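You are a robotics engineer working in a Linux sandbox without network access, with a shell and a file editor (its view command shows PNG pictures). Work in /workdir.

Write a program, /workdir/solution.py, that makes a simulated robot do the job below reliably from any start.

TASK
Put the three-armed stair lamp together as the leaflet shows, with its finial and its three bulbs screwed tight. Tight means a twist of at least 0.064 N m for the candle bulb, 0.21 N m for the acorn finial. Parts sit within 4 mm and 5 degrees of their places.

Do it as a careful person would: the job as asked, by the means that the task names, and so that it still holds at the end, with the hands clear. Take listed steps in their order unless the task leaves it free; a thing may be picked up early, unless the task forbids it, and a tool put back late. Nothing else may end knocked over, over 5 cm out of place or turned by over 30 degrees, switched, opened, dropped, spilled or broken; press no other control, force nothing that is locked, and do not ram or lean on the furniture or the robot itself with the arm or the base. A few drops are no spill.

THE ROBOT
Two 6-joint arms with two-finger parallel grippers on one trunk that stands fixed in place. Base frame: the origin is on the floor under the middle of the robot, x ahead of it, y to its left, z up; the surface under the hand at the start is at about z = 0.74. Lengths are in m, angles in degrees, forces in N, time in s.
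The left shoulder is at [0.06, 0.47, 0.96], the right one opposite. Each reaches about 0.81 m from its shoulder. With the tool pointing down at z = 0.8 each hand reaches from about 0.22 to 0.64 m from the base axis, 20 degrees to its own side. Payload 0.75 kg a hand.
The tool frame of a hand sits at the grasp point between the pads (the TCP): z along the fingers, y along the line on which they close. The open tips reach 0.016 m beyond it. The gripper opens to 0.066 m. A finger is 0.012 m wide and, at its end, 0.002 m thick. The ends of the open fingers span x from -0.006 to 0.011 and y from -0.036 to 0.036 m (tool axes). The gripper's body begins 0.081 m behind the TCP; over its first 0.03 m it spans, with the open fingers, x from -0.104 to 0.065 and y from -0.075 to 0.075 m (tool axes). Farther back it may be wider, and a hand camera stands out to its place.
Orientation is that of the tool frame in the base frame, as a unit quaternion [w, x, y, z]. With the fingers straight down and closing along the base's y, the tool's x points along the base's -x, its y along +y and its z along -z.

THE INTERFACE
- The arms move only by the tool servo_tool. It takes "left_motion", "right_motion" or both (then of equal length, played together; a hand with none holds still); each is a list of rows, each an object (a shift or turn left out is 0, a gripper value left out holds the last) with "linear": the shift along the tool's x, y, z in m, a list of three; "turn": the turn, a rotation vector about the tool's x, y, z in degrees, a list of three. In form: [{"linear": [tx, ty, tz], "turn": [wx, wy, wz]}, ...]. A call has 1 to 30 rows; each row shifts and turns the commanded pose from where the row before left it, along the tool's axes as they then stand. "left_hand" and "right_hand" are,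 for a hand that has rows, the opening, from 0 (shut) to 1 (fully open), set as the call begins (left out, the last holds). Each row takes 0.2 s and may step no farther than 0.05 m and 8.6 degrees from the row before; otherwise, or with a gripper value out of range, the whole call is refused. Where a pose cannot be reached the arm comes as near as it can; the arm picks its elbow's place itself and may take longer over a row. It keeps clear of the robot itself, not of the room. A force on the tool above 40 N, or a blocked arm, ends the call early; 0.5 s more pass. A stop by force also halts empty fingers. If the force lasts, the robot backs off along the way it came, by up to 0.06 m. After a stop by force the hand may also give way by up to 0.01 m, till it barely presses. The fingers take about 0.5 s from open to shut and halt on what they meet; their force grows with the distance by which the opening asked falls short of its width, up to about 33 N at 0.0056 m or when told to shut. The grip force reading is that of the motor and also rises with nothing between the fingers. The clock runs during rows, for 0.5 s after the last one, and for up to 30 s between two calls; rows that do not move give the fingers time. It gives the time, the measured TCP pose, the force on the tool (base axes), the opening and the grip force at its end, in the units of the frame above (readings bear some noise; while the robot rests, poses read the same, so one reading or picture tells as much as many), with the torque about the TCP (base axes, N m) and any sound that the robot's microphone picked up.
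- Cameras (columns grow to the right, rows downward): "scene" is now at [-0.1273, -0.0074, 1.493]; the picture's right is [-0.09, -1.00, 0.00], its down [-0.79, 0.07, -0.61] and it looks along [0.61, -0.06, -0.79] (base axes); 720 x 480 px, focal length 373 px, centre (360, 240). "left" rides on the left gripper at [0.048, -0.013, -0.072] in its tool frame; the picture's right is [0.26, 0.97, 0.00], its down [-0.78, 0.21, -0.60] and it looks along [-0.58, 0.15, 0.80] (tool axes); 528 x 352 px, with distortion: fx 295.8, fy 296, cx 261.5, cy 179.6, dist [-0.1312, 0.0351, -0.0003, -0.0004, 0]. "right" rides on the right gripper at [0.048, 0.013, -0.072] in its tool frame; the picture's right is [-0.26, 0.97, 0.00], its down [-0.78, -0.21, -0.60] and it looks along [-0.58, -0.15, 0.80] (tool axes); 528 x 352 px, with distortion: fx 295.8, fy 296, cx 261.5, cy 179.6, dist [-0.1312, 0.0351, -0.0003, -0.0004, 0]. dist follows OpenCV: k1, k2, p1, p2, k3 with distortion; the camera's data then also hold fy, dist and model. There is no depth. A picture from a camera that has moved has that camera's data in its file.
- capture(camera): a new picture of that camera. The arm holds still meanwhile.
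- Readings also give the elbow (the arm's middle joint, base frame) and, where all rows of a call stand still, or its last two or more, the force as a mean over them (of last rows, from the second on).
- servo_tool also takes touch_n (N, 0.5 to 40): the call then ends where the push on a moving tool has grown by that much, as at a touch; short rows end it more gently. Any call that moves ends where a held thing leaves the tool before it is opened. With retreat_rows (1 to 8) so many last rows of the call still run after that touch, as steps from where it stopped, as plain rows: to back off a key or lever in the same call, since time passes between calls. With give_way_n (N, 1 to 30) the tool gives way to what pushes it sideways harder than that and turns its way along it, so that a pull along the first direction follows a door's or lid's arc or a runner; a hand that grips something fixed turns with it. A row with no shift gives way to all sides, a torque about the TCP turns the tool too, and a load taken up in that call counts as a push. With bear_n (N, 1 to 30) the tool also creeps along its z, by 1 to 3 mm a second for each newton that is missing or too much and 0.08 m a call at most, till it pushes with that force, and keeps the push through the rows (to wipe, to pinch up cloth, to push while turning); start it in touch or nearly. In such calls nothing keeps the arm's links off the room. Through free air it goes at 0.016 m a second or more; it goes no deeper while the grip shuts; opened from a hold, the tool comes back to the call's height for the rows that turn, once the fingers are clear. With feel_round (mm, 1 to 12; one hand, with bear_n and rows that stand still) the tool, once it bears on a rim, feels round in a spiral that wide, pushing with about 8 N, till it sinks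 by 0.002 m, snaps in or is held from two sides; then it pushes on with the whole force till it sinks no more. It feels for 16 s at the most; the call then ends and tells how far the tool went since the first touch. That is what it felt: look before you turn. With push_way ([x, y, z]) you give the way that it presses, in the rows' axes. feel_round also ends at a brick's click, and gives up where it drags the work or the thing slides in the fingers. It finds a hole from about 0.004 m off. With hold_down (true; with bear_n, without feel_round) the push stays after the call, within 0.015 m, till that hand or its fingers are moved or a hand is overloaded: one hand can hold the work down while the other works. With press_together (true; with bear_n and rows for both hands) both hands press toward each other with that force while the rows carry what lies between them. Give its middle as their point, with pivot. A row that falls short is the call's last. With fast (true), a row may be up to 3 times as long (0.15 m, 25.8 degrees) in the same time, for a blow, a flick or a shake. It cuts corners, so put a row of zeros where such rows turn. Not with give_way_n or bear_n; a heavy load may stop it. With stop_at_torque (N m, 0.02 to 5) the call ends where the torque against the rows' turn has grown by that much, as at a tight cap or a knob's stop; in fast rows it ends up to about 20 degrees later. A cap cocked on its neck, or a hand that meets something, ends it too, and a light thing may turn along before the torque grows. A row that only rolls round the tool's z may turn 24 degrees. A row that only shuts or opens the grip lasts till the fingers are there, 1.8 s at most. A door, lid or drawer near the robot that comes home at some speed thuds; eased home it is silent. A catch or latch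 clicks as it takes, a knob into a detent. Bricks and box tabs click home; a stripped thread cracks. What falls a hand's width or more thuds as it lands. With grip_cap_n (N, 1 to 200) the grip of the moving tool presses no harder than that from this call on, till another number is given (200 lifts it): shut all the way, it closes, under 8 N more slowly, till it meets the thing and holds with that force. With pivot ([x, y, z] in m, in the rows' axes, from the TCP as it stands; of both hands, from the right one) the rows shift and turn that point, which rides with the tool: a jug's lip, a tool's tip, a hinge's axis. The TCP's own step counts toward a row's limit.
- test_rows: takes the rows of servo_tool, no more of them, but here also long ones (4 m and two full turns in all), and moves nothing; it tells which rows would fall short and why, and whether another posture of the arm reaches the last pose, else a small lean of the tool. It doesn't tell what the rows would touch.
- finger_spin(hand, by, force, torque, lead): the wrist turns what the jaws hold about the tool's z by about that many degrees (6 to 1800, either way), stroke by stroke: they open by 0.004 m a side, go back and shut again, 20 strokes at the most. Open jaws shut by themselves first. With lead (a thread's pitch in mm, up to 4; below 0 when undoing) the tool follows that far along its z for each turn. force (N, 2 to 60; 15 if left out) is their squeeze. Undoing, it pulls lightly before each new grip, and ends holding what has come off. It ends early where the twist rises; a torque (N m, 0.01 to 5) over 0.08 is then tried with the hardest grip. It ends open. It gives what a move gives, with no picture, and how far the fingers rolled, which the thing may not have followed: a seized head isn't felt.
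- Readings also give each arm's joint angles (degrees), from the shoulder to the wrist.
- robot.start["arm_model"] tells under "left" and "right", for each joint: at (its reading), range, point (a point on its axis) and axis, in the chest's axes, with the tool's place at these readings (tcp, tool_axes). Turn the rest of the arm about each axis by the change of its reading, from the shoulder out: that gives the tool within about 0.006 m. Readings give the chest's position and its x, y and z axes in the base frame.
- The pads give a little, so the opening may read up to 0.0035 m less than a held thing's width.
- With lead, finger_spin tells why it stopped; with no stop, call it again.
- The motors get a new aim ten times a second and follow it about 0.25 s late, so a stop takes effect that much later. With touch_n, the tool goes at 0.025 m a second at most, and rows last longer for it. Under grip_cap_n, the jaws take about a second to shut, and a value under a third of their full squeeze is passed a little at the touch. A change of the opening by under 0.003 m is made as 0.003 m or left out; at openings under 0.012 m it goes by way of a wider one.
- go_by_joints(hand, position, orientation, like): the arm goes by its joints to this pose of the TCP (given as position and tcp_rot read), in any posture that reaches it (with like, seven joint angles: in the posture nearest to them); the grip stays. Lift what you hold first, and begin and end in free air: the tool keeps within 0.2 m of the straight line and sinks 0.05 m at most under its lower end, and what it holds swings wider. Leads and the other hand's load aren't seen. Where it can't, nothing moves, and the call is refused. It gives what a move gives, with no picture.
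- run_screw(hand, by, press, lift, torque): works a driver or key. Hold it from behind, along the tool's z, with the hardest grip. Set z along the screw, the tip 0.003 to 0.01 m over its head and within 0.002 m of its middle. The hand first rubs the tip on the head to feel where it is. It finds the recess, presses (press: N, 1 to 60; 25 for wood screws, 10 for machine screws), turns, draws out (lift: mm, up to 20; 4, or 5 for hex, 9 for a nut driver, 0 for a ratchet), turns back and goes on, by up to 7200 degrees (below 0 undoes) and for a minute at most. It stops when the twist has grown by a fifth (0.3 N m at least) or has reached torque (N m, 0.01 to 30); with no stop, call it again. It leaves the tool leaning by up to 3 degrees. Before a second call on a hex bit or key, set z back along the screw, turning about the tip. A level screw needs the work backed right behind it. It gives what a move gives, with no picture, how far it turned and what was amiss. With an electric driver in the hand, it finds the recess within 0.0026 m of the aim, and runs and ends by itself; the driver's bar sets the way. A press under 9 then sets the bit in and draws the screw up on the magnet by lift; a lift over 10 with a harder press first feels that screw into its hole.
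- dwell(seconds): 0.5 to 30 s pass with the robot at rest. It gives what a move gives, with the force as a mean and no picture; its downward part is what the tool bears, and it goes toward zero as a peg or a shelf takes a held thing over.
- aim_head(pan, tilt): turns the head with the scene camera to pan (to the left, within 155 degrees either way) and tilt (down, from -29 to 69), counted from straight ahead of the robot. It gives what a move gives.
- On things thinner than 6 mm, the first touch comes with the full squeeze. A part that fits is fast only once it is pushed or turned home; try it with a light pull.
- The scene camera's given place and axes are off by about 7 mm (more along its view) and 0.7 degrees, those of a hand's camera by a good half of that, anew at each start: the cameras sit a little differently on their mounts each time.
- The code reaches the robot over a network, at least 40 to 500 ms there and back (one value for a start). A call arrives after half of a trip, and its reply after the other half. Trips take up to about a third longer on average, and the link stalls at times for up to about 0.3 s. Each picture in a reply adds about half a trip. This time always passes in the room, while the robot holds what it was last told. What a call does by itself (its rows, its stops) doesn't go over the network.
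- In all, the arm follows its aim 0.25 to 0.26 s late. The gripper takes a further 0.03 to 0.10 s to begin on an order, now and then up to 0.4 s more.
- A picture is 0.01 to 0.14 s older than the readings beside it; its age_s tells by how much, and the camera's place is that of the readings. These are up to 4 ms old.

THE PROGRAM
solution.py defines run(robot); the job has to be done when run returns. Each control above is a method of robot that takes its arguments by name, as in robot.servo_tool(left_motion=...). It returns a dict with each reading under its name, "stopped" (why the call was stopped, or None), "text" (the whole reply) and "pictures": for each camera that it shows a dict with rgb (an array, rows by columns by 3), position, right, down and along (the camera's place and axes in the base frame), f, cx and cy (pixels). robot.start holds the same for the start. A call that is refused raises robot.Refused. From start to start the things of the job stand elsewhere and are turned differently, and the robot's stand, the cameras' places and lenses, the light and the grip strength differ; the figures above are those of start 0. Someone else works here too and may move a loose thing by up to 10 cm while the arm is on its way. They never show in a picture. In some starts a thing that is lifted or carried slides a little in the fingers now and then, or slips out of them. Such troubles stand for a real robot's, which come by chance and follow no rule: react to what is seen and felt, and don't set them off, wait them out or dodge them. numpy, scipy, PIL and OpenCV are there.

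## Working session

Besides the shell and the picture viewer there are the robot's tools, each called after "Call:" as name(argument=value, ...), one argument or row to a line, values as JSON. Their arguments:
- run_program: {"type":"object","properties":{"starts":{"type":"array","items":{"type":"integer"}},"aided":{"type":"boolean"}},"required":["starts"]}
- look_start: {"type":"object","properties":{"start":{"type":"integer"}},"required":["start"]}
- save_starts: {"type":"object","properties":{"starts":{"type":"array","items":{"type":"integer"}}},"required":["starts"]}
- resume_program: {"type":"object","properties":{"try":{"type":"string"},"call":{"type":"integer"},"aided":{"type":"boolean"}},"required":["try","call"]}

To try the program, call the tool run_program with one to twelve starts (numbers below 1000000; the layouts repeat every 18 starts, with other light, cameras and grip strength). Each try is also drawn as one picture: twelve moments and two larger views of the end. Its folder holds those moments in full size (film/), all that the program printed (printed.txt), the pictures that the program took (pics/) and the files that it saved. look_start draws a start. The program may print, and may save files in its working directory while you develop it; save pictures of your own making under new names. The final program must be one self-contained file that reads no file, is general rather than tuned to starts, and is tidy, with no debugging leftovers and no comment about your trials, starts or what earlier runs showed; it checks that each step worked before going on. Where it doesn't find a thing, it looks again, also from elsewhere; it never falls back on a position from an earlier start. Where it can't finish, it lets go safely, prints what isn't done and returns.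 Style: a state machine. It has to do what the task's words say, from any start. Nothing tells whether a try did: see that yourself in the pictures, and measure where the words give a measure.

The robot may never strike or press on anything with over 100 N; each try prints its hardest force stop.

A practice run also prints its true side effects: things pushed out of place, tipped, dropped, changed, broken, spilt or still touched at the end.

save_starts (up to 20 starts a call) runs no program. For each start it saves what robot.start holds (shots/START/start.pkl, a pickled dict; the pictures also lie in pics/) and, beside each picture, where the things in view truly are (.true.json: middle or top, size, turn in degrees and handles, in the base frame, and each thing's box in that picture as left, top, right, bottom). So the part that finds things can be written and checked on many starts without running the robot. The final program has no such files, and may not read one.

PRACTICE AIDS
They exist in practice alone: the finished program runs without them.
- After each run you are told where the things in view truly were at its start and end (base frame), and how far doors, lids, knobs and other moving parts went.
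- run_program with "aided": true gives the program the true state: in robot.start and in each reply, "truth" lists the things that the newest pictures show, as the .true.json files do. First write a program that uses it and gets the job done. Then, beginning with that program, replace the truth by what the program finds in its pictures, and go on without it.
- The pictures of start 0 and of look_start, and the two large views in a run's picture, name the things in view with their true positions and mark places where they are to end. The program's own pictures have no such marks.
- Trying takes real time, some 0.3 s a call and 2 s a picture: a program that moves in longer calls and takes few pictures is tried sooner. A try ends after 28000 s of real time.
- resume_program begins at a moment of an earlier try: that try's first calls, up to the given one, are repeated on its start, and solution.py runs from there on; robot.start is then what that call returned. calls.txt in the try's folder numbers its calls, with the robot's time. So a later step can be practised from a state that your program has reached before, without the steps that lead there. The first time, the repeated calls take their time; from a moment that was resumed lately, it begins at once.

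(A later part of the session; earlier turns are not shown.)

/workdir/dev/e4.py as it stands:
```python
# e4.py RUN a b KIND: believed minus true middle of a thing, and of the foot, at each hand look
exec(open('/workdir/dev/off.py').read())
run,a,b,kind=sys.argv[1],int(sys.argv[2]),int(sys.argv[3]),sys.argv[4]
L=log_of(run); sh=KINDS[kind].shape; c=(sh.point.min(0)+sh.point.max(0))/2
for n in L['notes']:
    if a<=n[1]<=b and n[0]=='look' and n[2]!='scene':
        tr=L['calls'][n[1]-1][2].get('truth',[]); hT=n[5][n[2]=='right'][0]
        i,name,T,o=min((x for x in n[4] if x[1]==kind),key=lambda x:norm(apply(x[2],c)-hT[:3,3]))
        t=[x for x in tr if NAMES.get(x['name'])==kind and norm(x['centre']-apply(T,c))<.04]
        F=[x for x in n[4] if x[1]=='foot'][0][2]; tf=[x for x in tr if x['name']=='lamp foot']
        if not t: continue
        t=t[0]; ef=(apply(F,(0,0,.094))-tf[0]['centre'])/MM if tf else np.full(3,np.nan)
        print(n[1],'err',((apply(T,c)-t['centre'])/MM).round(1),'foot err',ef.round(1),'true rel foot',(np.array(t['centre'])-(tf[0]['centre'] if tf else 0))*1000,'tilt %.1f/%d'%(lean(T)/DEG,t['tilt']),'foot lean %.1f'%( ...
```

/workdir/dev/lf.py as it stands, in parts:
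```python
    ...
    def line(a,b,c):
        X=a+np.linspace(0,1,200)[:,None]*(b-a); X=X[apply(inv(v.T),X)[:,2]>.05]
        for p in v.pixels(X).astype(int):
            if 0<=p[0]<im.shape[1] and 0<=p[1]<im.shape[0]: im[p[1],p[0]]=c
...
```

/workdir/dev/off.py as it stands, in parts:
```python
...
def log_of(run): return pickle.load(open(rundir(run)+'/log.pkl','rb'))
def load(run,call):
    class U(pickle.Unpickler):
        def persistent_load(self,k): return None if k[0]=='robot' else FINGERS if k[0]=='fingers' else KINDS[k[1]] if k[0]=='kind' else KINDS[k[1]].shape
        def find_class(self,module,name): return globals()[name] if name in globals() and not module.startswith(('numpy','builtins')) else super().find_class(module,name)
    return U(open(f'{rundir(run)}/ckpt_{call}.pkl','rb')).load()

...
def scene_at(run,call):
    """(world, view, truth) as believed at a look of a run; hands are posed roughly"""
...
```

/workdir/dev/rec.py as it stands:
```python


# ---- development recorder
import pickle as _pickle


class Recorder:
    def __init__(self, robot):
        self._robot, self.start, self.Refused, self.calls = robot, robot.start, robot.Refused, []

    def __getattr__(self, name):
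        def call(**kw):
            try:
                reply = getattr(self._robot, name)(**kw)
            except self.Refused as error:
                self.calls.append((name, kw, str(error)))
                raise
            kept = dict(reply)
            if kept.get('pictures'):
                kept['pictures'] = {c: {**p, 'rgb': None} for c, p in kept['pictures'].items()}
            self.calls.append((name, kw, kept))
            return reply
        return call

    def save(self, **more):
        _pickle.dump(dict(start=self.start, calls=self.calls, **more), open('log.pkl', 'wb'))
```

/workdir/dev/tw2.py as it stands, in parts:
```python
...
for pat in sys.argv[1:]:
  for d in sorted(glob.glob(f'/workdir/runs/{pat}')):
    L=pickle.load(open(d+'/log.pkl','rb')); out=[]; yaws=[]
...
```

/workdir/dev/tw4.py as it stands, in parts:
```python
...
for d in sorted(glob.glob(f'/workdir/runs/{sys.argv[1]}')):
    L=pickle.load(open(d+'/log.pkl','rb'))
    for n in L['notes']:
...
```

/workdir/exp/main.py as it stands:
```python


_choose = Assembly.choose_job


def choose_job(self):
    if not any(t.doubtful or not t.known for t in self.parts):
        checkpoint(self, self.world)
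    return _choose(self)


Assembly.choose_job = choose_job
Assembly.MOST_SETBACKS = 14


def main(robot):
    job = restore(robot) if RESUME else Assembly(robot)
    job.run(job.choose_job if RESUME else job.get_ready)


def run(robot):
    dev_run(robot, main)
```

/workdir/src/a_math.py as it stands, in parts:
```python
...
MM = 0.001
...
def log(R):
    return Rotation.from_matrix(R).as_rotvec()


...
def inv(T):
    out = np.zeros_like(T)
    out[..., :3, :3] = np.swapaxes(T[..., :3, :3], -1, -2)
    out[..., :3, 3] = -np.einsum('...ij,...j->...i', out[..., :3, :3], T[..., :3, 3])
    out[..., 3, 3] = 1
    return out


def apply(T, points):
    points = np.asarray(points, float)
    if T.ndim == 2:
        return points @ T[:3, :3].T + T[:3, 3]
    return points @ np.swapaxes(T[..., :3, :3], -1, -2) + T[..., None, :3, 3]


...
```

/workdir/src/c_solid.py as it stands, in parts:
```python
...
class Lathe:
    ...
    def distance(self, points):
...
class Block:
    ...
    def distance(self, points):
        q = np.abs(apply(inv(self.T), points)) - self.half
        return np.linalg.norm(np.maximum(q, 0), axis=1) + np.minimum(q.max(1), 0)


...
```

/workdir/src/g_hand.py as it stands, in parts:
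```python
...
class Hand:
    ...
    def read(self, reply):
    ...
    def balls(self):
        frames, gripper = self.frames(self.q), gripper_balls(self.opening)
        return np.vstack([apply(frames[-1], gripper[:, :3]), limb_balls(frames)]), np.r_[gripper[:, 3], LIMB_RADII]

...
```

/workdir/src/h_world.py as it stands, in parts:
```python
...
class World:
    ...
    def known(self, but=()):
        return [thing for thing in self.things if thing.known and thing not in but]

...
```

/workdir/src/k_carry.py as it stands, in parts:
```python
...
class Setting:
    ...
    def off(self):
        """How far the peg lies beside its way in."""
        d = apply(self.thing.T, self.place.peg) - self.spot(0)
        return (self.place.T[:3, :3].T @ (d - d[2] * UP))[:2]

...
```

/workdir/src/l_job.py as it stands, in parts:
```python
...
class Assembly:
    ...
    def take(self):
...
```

```bash
cd /workdir && cat > tmp/t1.py <<'E'
exec(open('/workdir/dev/off.py').read())
say=lambda *a:None
L=log_of('031_start113')
for look,calls in ((324,(327,328,329,330,331)),(336,(339,340,341,342))):
    w,v,truth=scene_at('031_start113',look); h=w.hands[0]
    for c in calls:
        r=L['calls'][c-1][2]; h.q=None; h.read(r); out=[]
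        cen,rad=h.balls()
        for o in w.known():
            if o is w.things[7]: continue
            d=o.shape.distance(apply(inv(o.T),cen))-rad; k=np.argmin(d)
            out.append((round(d[k]/MM,1),o.kind.name,(apply(inv(h.T),cen[k])/MM).round().tolist()))
        print(c,sorted(out)[:2],r['left_contact_force'],r['left_moment'])
E
python3 tmp/t1.py | sed 's/np.float64//g'; python3 dev/e4.py 031_start113 315 560 arm | cut -c1-200 | head -30; rm -f tmp/a.png; python3 dev/ov.py 031_start113 "[324,334,336,346]" 2 1.2
```

```text
327 [((8.7), 'foot', [20.0, -24.0, -53.0]), ((24.4), 'arm', [8.0, 8.0, 15.0])] [1.9, -2.2, -1.6] [0.09, 0.07, -0.01]
328 [((6.5), 'foot', [53.0, -13.0, -85.0]), ((20.5), 'arm', [8.0, 8.0, 15.0])] [2.2, -2.8, 5.4] [0.2, 0.16, 0.03]
329 [((4.7), 'foot', [20.0, -24.0, -53.0]), ((17.6), 'arm', [8.0, 8.0, 15.0])] [1.1, -6.8, -2.8] [-0.04, 0.04, 0.02]
330 [((-4.0), 'foot', [20.0, -24.0, -53.0]), ((18.9), 'arm', [8.0, 8.0, 15.0])] [1.7, -2.9, 6.7] [0.15, 0.02, -0.04]
331 [((3.2), 'foot', [9.0, -13.0, -3.0]), ((15.5), 'arm', [-1.0, -8.0, 15.0])] [1.0, 4.2, 11.6] [0.16, -0.04, -0.03]
339 [((11.4), 'foot', [20.0, -24.0, -53.0]), ((24.6), 'arm', [8.0, -8.0, 15.0])] [1.9, -2.2, -2.1] [0.08, 0.02, -0.04]
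340 [((6.7), 'foot', [53.0, -13.0, -85.0]), ((20.6), 'arm', [8.0, -8.0, 15.0])] [1.1, 0.2, 5.6] [0.23, 0.1, -0.05]
341 [((6.4), 'foot', [53.0, -13.0, -85.0]), ((18.0), 'arm', [8.0, 8.0, 15.0])] [1.9, -5.9, -1.9] [0.06, -0.01, 0.04]
342 [((-2.1), 'foot', [20.0, -24.0, -53.0]), ((18.9), 'arm', [8.0, 8.0, 15.0])] [3.6, -4.9, 9.7] [0.18, -0.03, 0.01]
317 err [-5.3 -1.2  1.8] foot err [-2.4 -1.2  0.1] true rel foot [ 11. 419. -38.] tilt 51.3/54 foot lean 0.1
322 err [-2.3 -1.4  1.2] foot err [-2.4 -1.3  0.1] true rel foot [  0. -74.  35.] tilt 0.2/2 foot lean 0.1
324 err [-3.2 -1.3  1.1] foot err [-2.4 -1.3  0.1] true rel foot [  3. -73.  32.] tilt 12.4/13 foot lean 0.1
334 err [-3.1 -1.   0.8] foot err [-2.3 -1.3  0.1] true rel foot [ 19. -61.  28.] tilt 0.2/1 foot lean 0.1
336 err [-2.1 -1.7  1.4] foot err [-2.2 -1.5  0.1] true rel foot [  0. -74.  32.] tilt 10.1/10 foot lean 0.1
346 err [-3.3 -1.3  1.3] foot err [-2.4 -1.4  0.1] true rel foot [ 22. -59.  26.] tilt 0.4/2 foot lean 0.1
348 err [-2.8 -1.3  1.3] foot err [-2.3 -1.5  0.1] true rel foot [  3. -72.  36.] tilt 12.7/12 foot lean 0.1
359 err [-2.7 -1.6  1. ] foot err [-2.4 -1.4  0.1] true rel foot [ 19. -62.  24.] tilt 0.6/2 foot lean 0.1
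361 err [-2.2 -1.5  0.6] foot err [-2.3 -1.6  0.1] true rel foot [ -1. -74.  33.] tilt 9.8/9 foot lean 0.1
372 err [-2.5 -1.2  1. ] foot err [-2.3 -1.4  0.1] true rel foot [ 19. -61.  27.] tilt 0.7/2 foot lean 0.1
378 err [-2.6 -1.8  0.6] foot err [-2.2 -1.4  0.1] true rel foot [  0. -73.  35.] tilt 0.1/2 foot lean 0.1
380 err [-2.3 -1.2  1.1] foot err [-2.2 -1.4  0.1] true rel foot [  0. -73.  33.] tilt 12.7/11 foot lean 0.1
390 err [-3.1 -2.3  0.5] foot err [-2.2 -1.5  0.1] true rel foot [ 21. -60.  26.] tilt 0.5/3 foot lean 0.1
392 err [-2.9 -2.2  1.2] foot err [-2.1 -1.5  0.1] true rel foot [  1. -73.  33.] tilt 10.0/8 foot lean 0.1
403 err [-2.9 -1.6  1. ] foot err [-2.3 -1.5  0.1] true rel foot [ 22. -60.  26.] tilt 0.7/3 foot lean 0.1
405 err [-2.6 -2.2  1.3] foot err [-2.2 -1.5  0.1] true rel foot [  2. -72.  35.] tilt 12.5/10 foot lean 0.1
416 err [-3.  -1.3  0.9] foot err [-2.4 -2.2  0.1] true rel foot [ 22. -61.  26.] tilt 0.5/3 foot lean 0.1
418 err [-2.1 -1.6  1.3] foot err [-2.3 -2.2  0.1] true rel foot [ -1. -75.  33.] tilt 10.2/8 foot lean 0.1
429 err [-2.5 -1.9  1.5] foot err [-2.3 -2.2  0.1] true rel foot [ 21. -59.  27.] tilt 0.5/4 foot lean 0.1
437 err [-2.1 -0.9  1.4] foot err [-2.3 -2.2  0.1] true rel foot [162. -73. -23.] tilt 0.2/4 foot lean 0.1
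439 err [-2.2 -0.5  1.1] foot err [-2.3 -2.2  0.1] true rel foot [160. -72. -49.] tilt 0.4/3 foot lean 0.1
444 err [-1.9 -0.3  1. ] foot err [-2.3 -2.2  0.1] true rel foot [161. -75. -62.] tilt 0.4/3 foot lean 0.1
449 err [-12.6  17.3  12.6] foot err [-2.3 -2.2  0.1] true rel foot [171. -93. -75.] tilt 0.5/57 foot lean 0.1
454 err [-2.  -1.5  0.1] foot err [-2.4 -2.   0.1] true rel foot [ 64.  37. -11.] tilt 1.1/2 foot lean 0.1
458 err [-2.6 -1.5  0.4] foot err [-2.5 -2.   0.1] true rel foot [171. -93. -75.] tilt 56.4/57 foot lean 0.1
460 err [-2.6 -1.5  0.4] foot err [-2.5 -2.   0.1] true rel foot [171. -93. -75.] tilt 56.4/57 foot lean 0.1
464 err [-1.4 -1.8  0.1] foot err [-2.5 -2.   0.1] true rel foot [170. -92. -38.] tilt 56.8/57 foot lean 0.1
469 err [-4.1 -0.5 -0.3] foot err [-2.5 -2.   0.1] true rel foot [146. 436. -35.] tilt 55.2/56 foot lean 0.1
471 err [-4.6 -0.  -0.3] foot err [-2.5 -2.   0.1] true rel foot [148. 435. -61.] tilt 55.5/56 foot lean 0.1
476 err [-4.1  0.1 -0.5] foot err [-2.5 -2.   0.1] true rel foot [148. 436. -74.] tilt 55.4/56 foot lean 0.1
['324 left', '334 left', '336 left', '346 left']
```

```bash
cd /workdir && cat > dev/ent.py <<'E'
# ent.py 'RUN*' : each attempt to enter an arm
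import sys,pickle,glob,re,numpy as np
for pat in sys.argv[1:]:
  for d in sorted(glob.glob(f'/workdir/runs/{pat}')):
    L=pickle.load(open(d+'/log.pkl','rb')); S=[(n[1],n[2].strip()) for n in L['notes'] if n[0]=='say']; line=''; take=''
    def v(s): return np.array(s[s.index('[')+1:s.index(']')].split(),float)
    on=False
    for i,(c,s) in enumerate(S):
        if s.startswith('take '): take=s.split()
        if s.startswith('put '):
            on=s.startswith('put arm on foot')
            if on: line+=f"\n   {c} {take[3][0]} p{float(take[5]):.0f} q{np.array(s[s.rindex('[')+1:-1].split(),float).round().astype(int).tolist()}:"
        if on and s.startswith('hover') and len(S)>i+4 and S[i+4][1].startswith('borne'):
            p,a,b,e=[v(S[i+k][1]) for k in (1,2,3,4)]
            ok=e[2]<16.8
            line+=' OK' if ok else f" [{p[2]:.1f} {a[0]:.0f},{a[1]:.0f},{a[2]:.1f} {b[0]:.0f},{b[1]:.0f},{b[2]:.1f} {e[0]:.0f},{e[1]:.0f},{e[2]:.1f}]"
    print(d[-11:],line.count('OK'),'ok',*[ '\n'+l for l in line.split('\n') if ': [' in l])
E
python3 dev/ent.py '027*' '031*' | cut -c1-260
```

```text
27_start100 3 ok
27_start101 3 ok
27_start102 3 ok
027_start90 3 ok 
   270 l p20 q[64, 46, 62, -18, 87, 138]: [20.7 2,-1,20.9 3,4,24.9 -8,13,22.1] OK
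027_start91 3 ok 
   203 l p25 q[48, 53, 48, 23, 93, -126]: [20.0 1,0,20.2 0,1,21.9 -1,1,21.8] OK 
   333 l p20 q[66, 51, 52, -12, 88, 134]: [19.7 1,-3,19.4 -0,-1,21.2 -8,6,22.2] [20.3 1,-0,19.8 -3,2,21.5 -7,7,21.8] OK
027_start92 4 ok 
   391 l p25 q[58, 58, 39, -16, 104, 148]: [19.4 -0,1,19.0 -3,8,21.2 -10,18,22.1] [19.9 1,-3,19.4 -6,11,21.1 -11,19,22.6] [19.4 1,-2,20.0 -4,8,21.3 -11,20,23.0] [19.6 2,-2,19.5 -6,10,20.9 -11,20,22.8] 
   446 l p25 q[58, 58, 40, -15, 103, 148]: [19.6 2,-1,19.2 -3,8,21.5 -9,16,23.5] [19.9 -4,5,21.2 -6,11,21.7 -11,19,22.9] [19.5 2,-4,19.2 -4,4,21.1 -6,8,23.1] [19.8 3,-2,19.7 -6,12,21.5 -11,19,23.2] 
   564 l p20 q[57, 52, 49, -13, 95, 148]: [20.2 -0,-3,22.4 -3,-2,22.4 -6,4,22.5] [20.7 -2,1,22.7 -4,0,22.0 -7,7,22.5] [20.6 -1,-2,22.9 -2,-1,22.3 -5,6,22.7] [21.1 1,-1,20.9 -1,6,22.6 -7,15,23.1] 
   627 l p20 q[57, 54, 45, -12, 97, 150]: [20.4 -1,-3,23.5 -4,-2,22.2 -5,2,21.8] [19.7 3,-3,19.7 0,7,21.3 -4,13,22.9] [20.6 -2,-3,22.4 -4,-2,20.8 -4,1,21.7] [20.2 -2,1,20.8 -4,1,20.9 -4,1,21.1] 
   724 l p20 q[57, 55, 44, -12, 98, 151]: [20.2 2,-1,22.3 3,-0,24.3 -5,13,22.6] [20.6 2,-2,20.3 -1,3,21.6 -6,10,22.8] OK
027_start93 3 ok
027_start94 3 ok
027_start95 3 ok
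027_start96 3 ok
027_start97 3 ok
027_start98 3 ok
31_start103 3 ok 
   184 l p25 q[64, 38, 77, -21, 78, 125]: [20.7 0,-1,20.9 -4,5,22.6 -8,10,23.0] [21.1 1,-3,20.8 -5,2,22.5 -7,5,23.2] OK
31_start104 3 ok
31_start105 3 ok 
   278 l p-35 q[42, 17, 120, 56, 32, 79]: [19.1 3,-0,19.0 -1,1,21.4 -6,9,21.4] [19.3 1,0,19.5 -5,6,21.6 -12,14,21.6] [18.9 4,-3,19.4 1,0,21.1 -5,6,21.6] OK
31_start106 3 ok
31_start107 3 ok
31_start108 3 ok
31_start109 3 ok 
   203 l p25 q[67, 50, 53, -17, 90, 134]: [19.7 0,-0,18.4 -4,7,21.4 -12,13,21.9] [19.8 0,-0,20.3 -6,6,21.3 -12,14,22.0] [19.8 1,1,20.6 -4,8,21.4 -11,15,22.2] OK
31_start110 3 ok
31_start111 3 ok 
   232 l p25 q[62, 50, 55, -12, 96, 156]: [19.3 -1,-1,19.6 -3,8,21.0 -9,15,21.4] [19.7 -6,7,21.9 -7,11,21.2 -12,19,21.6] [19.6 -0,-3,20.0 -3,5,21.6 -8,13,21.8] OK
31_start112 3 ok
31_start113 3 ok 
   317 l p-25 q[57, 42, 69, -14, 87, -27]: [18.9 1,-1,18.2 -7,9,20.6 -13,18,21.2] [19.1 1,-0,18.7 -7,11,20.4 -15,20,21.0] [18.4 1,-1,19.0 -7,10,19.9 -12,18,20.7] [18.6 1,-2,18.4 -7,8,19.8 -14,18,20.8] 
   374 l p-25 q[58, 42, 70, -15, 87, -27]: [17.6 1,-2,18.2 -7,9,19.3 -14,19,20.4] [17.9 0,-0,18.7 -8,10,18.9 -15,20,19.9] [18.1 -5,5,18.7 -8,12,18.7 -15,21,19.8] [18.5 -6,4,19.3 -11,13,19.7 -16,21,19.8] 
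   496 l p25 q[57, 42, 70, -15, 88, 153]: [18.3 0,-2,18.6 -6,7,19.6 -12,16,20.5] [17.6 -6,6,19.1 -8,11,19.0 -14,20,19.9] [17.0 0,-1,17.6 -5,11,18.5 -11,21,19.7] [17.9 -5,5,18.4 -8,12,18.0 -14,22,19.2] 
   553 l p25 q[57, 42, 70, -15, 87, 153]: [20.3 -1,-0,21.9 -6,9,22.0 -12,19,23.2] [20.7 -0,-0,21.9 -8,10,22.0 -12,18,23.3] OK
31_start117 3 ok
```

```bash
cd /workdir; ls; cat build.sh; wc -l src/*.py; ls runs | tail -30
```

```text
build.sh
dev
exp
pics
runs
shots
solution.py
src
src_bak_ctx13
src_bak_ctx14
start0
tmp
#!/bin/bash
# build.sh [main.py]: development build; without argument the final program (dev-only lines dropped)
cd /workdir
if [ -n "$1" ]; then cat src/*.py dev/rec.py dev/aid.py "$@" > solution.py; else cat src/*.py | grep -vE '^\s*(say|note_fit|self\.say)\(' > solution.py; fi
python3 -m py_compile solution.py && rm -rf __pycache__
   170 src/a_math.py
    64 src/b_arm.py
   237 src/c_solid.py
   179 src/d_parts.py
   305 src/e_view.py
   171 src/f_belief.py
   279 src/g_hand.py
   339 src/h_world.py
   142 src/i_find.py
   322 src/j_plan.py
   569 src/k_carry.py
   305 src/l_job.py
  3082 total
026_start87
026_start88
026_start89
027_start100
027_start101
027_start102
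027_start90
027_start91
027_start92
027_start93
027_start94
027_start95
027_start96
027_start97
027_start98
028_start90
029_start90
030_start90
031_start103
031_start104
031_start105
031_start106
031_start107
031_start108
031_start109
031_start110
031_start111
031_start112
031_start113
031_start117
```

```bash
cd /workdir; grep -n "def \|^class " src/k_carry.py
```

```text
5:class Grasp:
8:    def __init__(self, world, thing, source, row):
16:    def tool(self, back=0.0):
19:    def drawn_back(self, tool, distance):
22:    def see(self, *more):
26:    def approach(self):
43:    def shut(self):
51:    def close(self):
70:    def watch(self, pivot, *more):
81:    def regain(self):
99:    def lift(self):
105:    def drag(self, place):
121:    def holds(self):
124:    def rise(self):
135:    def give_up(self, parent=None):
146:    def withdraw(self):
152:    def release(self, parent=None):
162:    def abandon(self):
173:class Fastening(Grasp):
176:    def __init__(self, world, thing, height, price):
188:class Pushing(Fastening):
194:    def __init__(self, world, thing):
202:    def top(self, height):
205:    def tool(self, back=0.0):
208:    def fasten(self):
222:class Screwing(Fastening):
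227:    def __init__(self, world, thing):
228:        def price(access):
235:    def thread_left(thing):
238:    def tool(self, back=0.0):
243:    def drawn_back(self, tool, distance):
249:    def regrip(self, roll):
259:    def wind(self, way):
275:    def tighten(self, roll, twist):
289:    def is_down(self):
296:    def fasten(self):
322:class Rake:
328:    def __init__(self, world, thing):
341:    def prospect(self, move):
351:    def stroke(self, hand, move, lead, aside):
380:    def push(self):
400:class Setting:
403:    def __init__(self, grasp, places):
419:    def peg(self):
422:    def spot(self, height, aside=(0, 0)):
425:    def tool(self, height, aside=(0, 0)):
430:    def off(self):
436:    def height(self):
439:    def watch(self, pivot):
443:    def arrive(self):
452:    def hover(self, height, aside=(0, 0), within=0.8 * MM):
474:    def press(self, height, aside=(0, 0)):
478:    def rub(self, radius, push, sink=1.5 * MM, rock=0.0):
488:    def bear(self, poses, forces):
493:    def draw_into_corner(self):
502:    def straighten(self, dither):
512:    def enter_corner_first(self, attempt):
522:    def enter_straight(self, attempt):
535:    def enter(self):
549:    def lower(self):
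```

```bash
cd /workdir; sed -n 1,172p src/k_carry.py
```

```text
# ---------------------------------------------------------------- handling one thing

class Grasp:
    """One hand's hold on one thing, from the approach to the release."""

    def __init__(self, world, thing, source, row):
        self.world, self.thing, self.kind, self.hand = world, thing, thing.kind, source.hand
        self.source, self.q = source.place, source.q[row]
        self.relation = inv(thing.T) @ source.tools[row]
        self.row, self.width, self.point = row, thing.kind.width[row], thing.kind.points[row]
        self.opening, self.held, self.rescues, self.over, self.view = thing.kind.opening[row], 0.0, 0, True, None
        say('take', self.kind.name, world.things.index(thing), self.hand.name, 'pitch', self.kind.pitch[row] / DEG, 'yaw', self.kind.yaw[row] / DEG, 'cost', source.cost[row], self.q / DEG)

    def tool(self, back=0.0):
        return self.thing.T @ backed(self.relation, back)

    def drawn_back(self, tool, distance):
        return tool @ inv(self.relation) @ backed(self.relation, distance)

    def see(self, *more):
        self.view = self.world.look(self.hand, [*more, self.thing])
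        return self.view.outcome.get(self.thing)

    def approach(self):
        world, hand, thing = self.world, self.hand, self.thing
        world.park(world.other(hand))
        hand.set_opening(self.opening)
        world.travel(hand, hand.posture_near(self.tool(STANDOFF), self.q))
        for back, pace in ((26 * MM, 20 * MM), (0, 6 * MM)):
            seen = self.see()
            if back and thing.may_lie_otherwise and Search(world, self.view, [thing]).revise(thing):
                raise Trouble(f'the {self.kind.name} lies otherwise than it seemed')
            if seen is False or (seen is None and back and not self.view.outcome.get(thing.parent)):
                thing.checked = False
                raise Trouble(f'the {self.kind.name} is not where it was')
            self.over = False
            hand.glide(self.tool(back), pace)
        hand.settle(self.tool(), within=1 * MM, tries=3)
        say('settled', untwist(inv(self.tool()) @ hand.T) / ([DEG] * 3 + [MM] * 3))

    def shut(self):
        self.hand.set_opening(0, self.kind.squeeze)
        self.held = self.hand.opening
        say('grip', self.hand.opening / MM, self.width / MM)
        if not -5.5 * MM < self.hand.opening - self.width < 2 * MM:
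            self.thing.checked = False
            raise Trouble(f'the fingers did not close on the {self.kind.name} as they should')

    def close(self):
        """Takes hold of the thing, which the fingers bring into their middle, and a block square to their pads."""
        hand, thing = self.hand, self.thing
        thing.pass_to(hand)
        try:
            self.shut()
        except Trouble:
            thing.pass_to(self.source.parent)
            raise
        hand.load = thing
        thing.grip, thing.seat, thing.done, thing.turns = self.point, None, False, 0
        point, across = apply(thing.T, self.point), hand.T[:3, 1]
        frame = pose(hand.T[:3, :3], point)
        thing.loosen((2, 0.7, 2), (0.3, 2, 0.3), frame)
        flats = thing.T[:3, 1] * np.sign(thing.T[:3, 1] @ across)
        square = turned(thing.T, swing(flats, across), point) if thing.held_firmly else thing.T
        centred = moved(square, -apply(inv(hand.T), point)[1] * across)
        thing.pull(centred, 0.03 if thing.held_firmly else 1e3, (1e3, 0.2, 1e3), frame, hand)

    def watch(self, pivot, *more):
        """Measures the thing in the hand, where it may have turned by about this many degrees."""
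        thing = self.thing
        if thing.held_firmly:
            thing.loosen(0, 0.1 * pivot * UP, thing.T)
        else:
            frame = pose(self.hand.T[:3, :3], apply(thing.T, self.point))
            thing.loosen(pivot * np.array([0.3, 1, 0.3]), 0.1 * pivot, frame)
        if not (self.see(*more) or (thing.held_firmly and self.holds()) or self.see(*more) or self.regain()):
            raise Trouble(f'the {self.kind.name} does not show in the fingers as it should')

    def regain(self):
        """Seeks the thing where it may have turned and slid down in the fingers; tells whether it is found."""
        world, hand, thing = self.world, self.hand, self.thing
        grip, across = apply(thing.T, self.point), hand.T[:3, 1]
        doubt = (4, 7, 4), (5, 0.5, 5), pose(hand.T[:3, :3], grip)
        fits = [best_fit(self.view, thing.shape, moved(turned(thing.T, pivot * DEG * across, grip), -slid * MM * UP),
                         thing.covariance(*doubt), [], self.kind.is_round, world.rng)
                for pivot in range(-45, 46, 15) for slid in (0, 12, 24)]
        fit = max((fit for fit in fits if fit and fit.edges > 40), key=lambda fit: fit.support, default=None)
        say('regain', fit and (fit.support, untwist(inv(thing.T) @ fit.T) / ([DEG] * 3 + [MM] * 3)))
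        if fit is None or fit.support < world.SEEN or not self.holds():
            return False
        thing.put(inv(hand.T) @ fit.guess, hand)
        thing.loosen(*doubt)
        world.learn(self.view, thing, fit)
        self.point = thing.grip = self.point + (apply(inv(thing.T), grip) - self.point) * UP
        return True

    def lift(self):
        self.hand.glide(moved(self.hand.T, self.source.clear_height * UP), 8 * MM, free=False)
        self.hand.learn_sag()
        self.watch(1)
        say('in hand', untwist(self.relation @ self.thing.local) / ([DEG] * 3 + [MM] * 3), 'sag', self.hand.sag / DEG)

    def drag(self, place):
        """Slides the thing over the table to a place; the growing lag of the arm supplies the force."""
        hand, thing = self.hand, self.thing
        sag, height = hand.sag, hand.T[2, 3]
        for _ in range(16):
            way = (place.T[:3, 3] - thing.T[:3, 3]) * (1, 1, 0)
            say('drag', way / MM, heading(thing.T[:3, 0]) / DEG, force(hand))
            if norm(way) < 6 * MM:
                break
            goal = moved(hand.T, unit(way) * min(norm(way), 35 * MM) + (height + 1 * MM - hand.T[2, 3]) * UP)
            hand.glide(goal, 5 * MM, free=False)
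            hand.learn_sag()
            thing.loosen(2, 1, shift(*hand.T[:3, 3]))
            self.see()
        hand.sag = sag

    def holds(self):
        return self.hand.opening > self.held - 4 * MM

    def rise(self):
        """Takes the held thing straight up until it is clear of all else, as far as the arm can."""
        hand, thing, room = self.hand, self.thing, -1
        for _ in range(6):
            before, room = room, self.world.load_clearance(thing, thing.T[None], self.world.obstacles(but=[thing]))[0]
            higher, clear = moved(hand.T, 20 * MM * UP), room > 15 * MM or 4 * MM < room < before + 2 * MM
            if clear or not within_limits(hand.posture_near(higher, hand.q)):
                break
            hand.glide(higher, 5 * MM, free=False)
        hand.learn_sag()

    def give_up(self, parent=None):
        """From now on the thing does not go with the hand."""
        thing = self.thing
        thing.pass_to(parent)
        self.hand.load = thing.grip = None
        thing.checked = False
        thing.loosen(1.5, 1.5, thing.level_frame)
        if thing.kind.name == 'foot':
            level = shift(*thing.T[:2, 3], TABLE_Z) @ rz(heading(thing.T[:3, 0]))
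            thing.pull(level, (0.1, 0.1, 1e3), (1e3, 1e3, 0.1), shift(*thing.T[:3, 3]))

    def withdraw(self):
        """Opens the fingers and backs away along them."""
        self.hand.set_opening(self.opening)
        self.over = True
        self.hand.glide(self.drawn_back(self.hand.T, STANDOFF), 10 * MM)

    def release(self, parent=None):
        thing = self.thing
        self.hand.relax()
        self.hand.set_opening(self.width + 3 * MM)
        self.give_up(parent)
        self.withdraw()
        thing.checked = bool(self.see())
        find_seat(self.world, thing)
        say('released', thing.checked, thing.seat and (inv(thing.seat.T) @ thing.T)[:3, 3] / MM, lean(thing.T) / DEG, truth_near(thing))

    def abandon(self):
        """Lowers the thing until it meets what is below it, and lets go."""
        hand, thing = self.hand, self.thing
        for _ in range(30):
            room = self.world.load_clearance(thing, thing.T[None], self.world.obstacles(but=[thing]))[0]
            if room < 1.5 * MM or not self.holds():
                break
            hand.glide(moved(hand.frames(hand.rest)[-1], -room * UP), 5 * MM, free=False)
        self.release()
```

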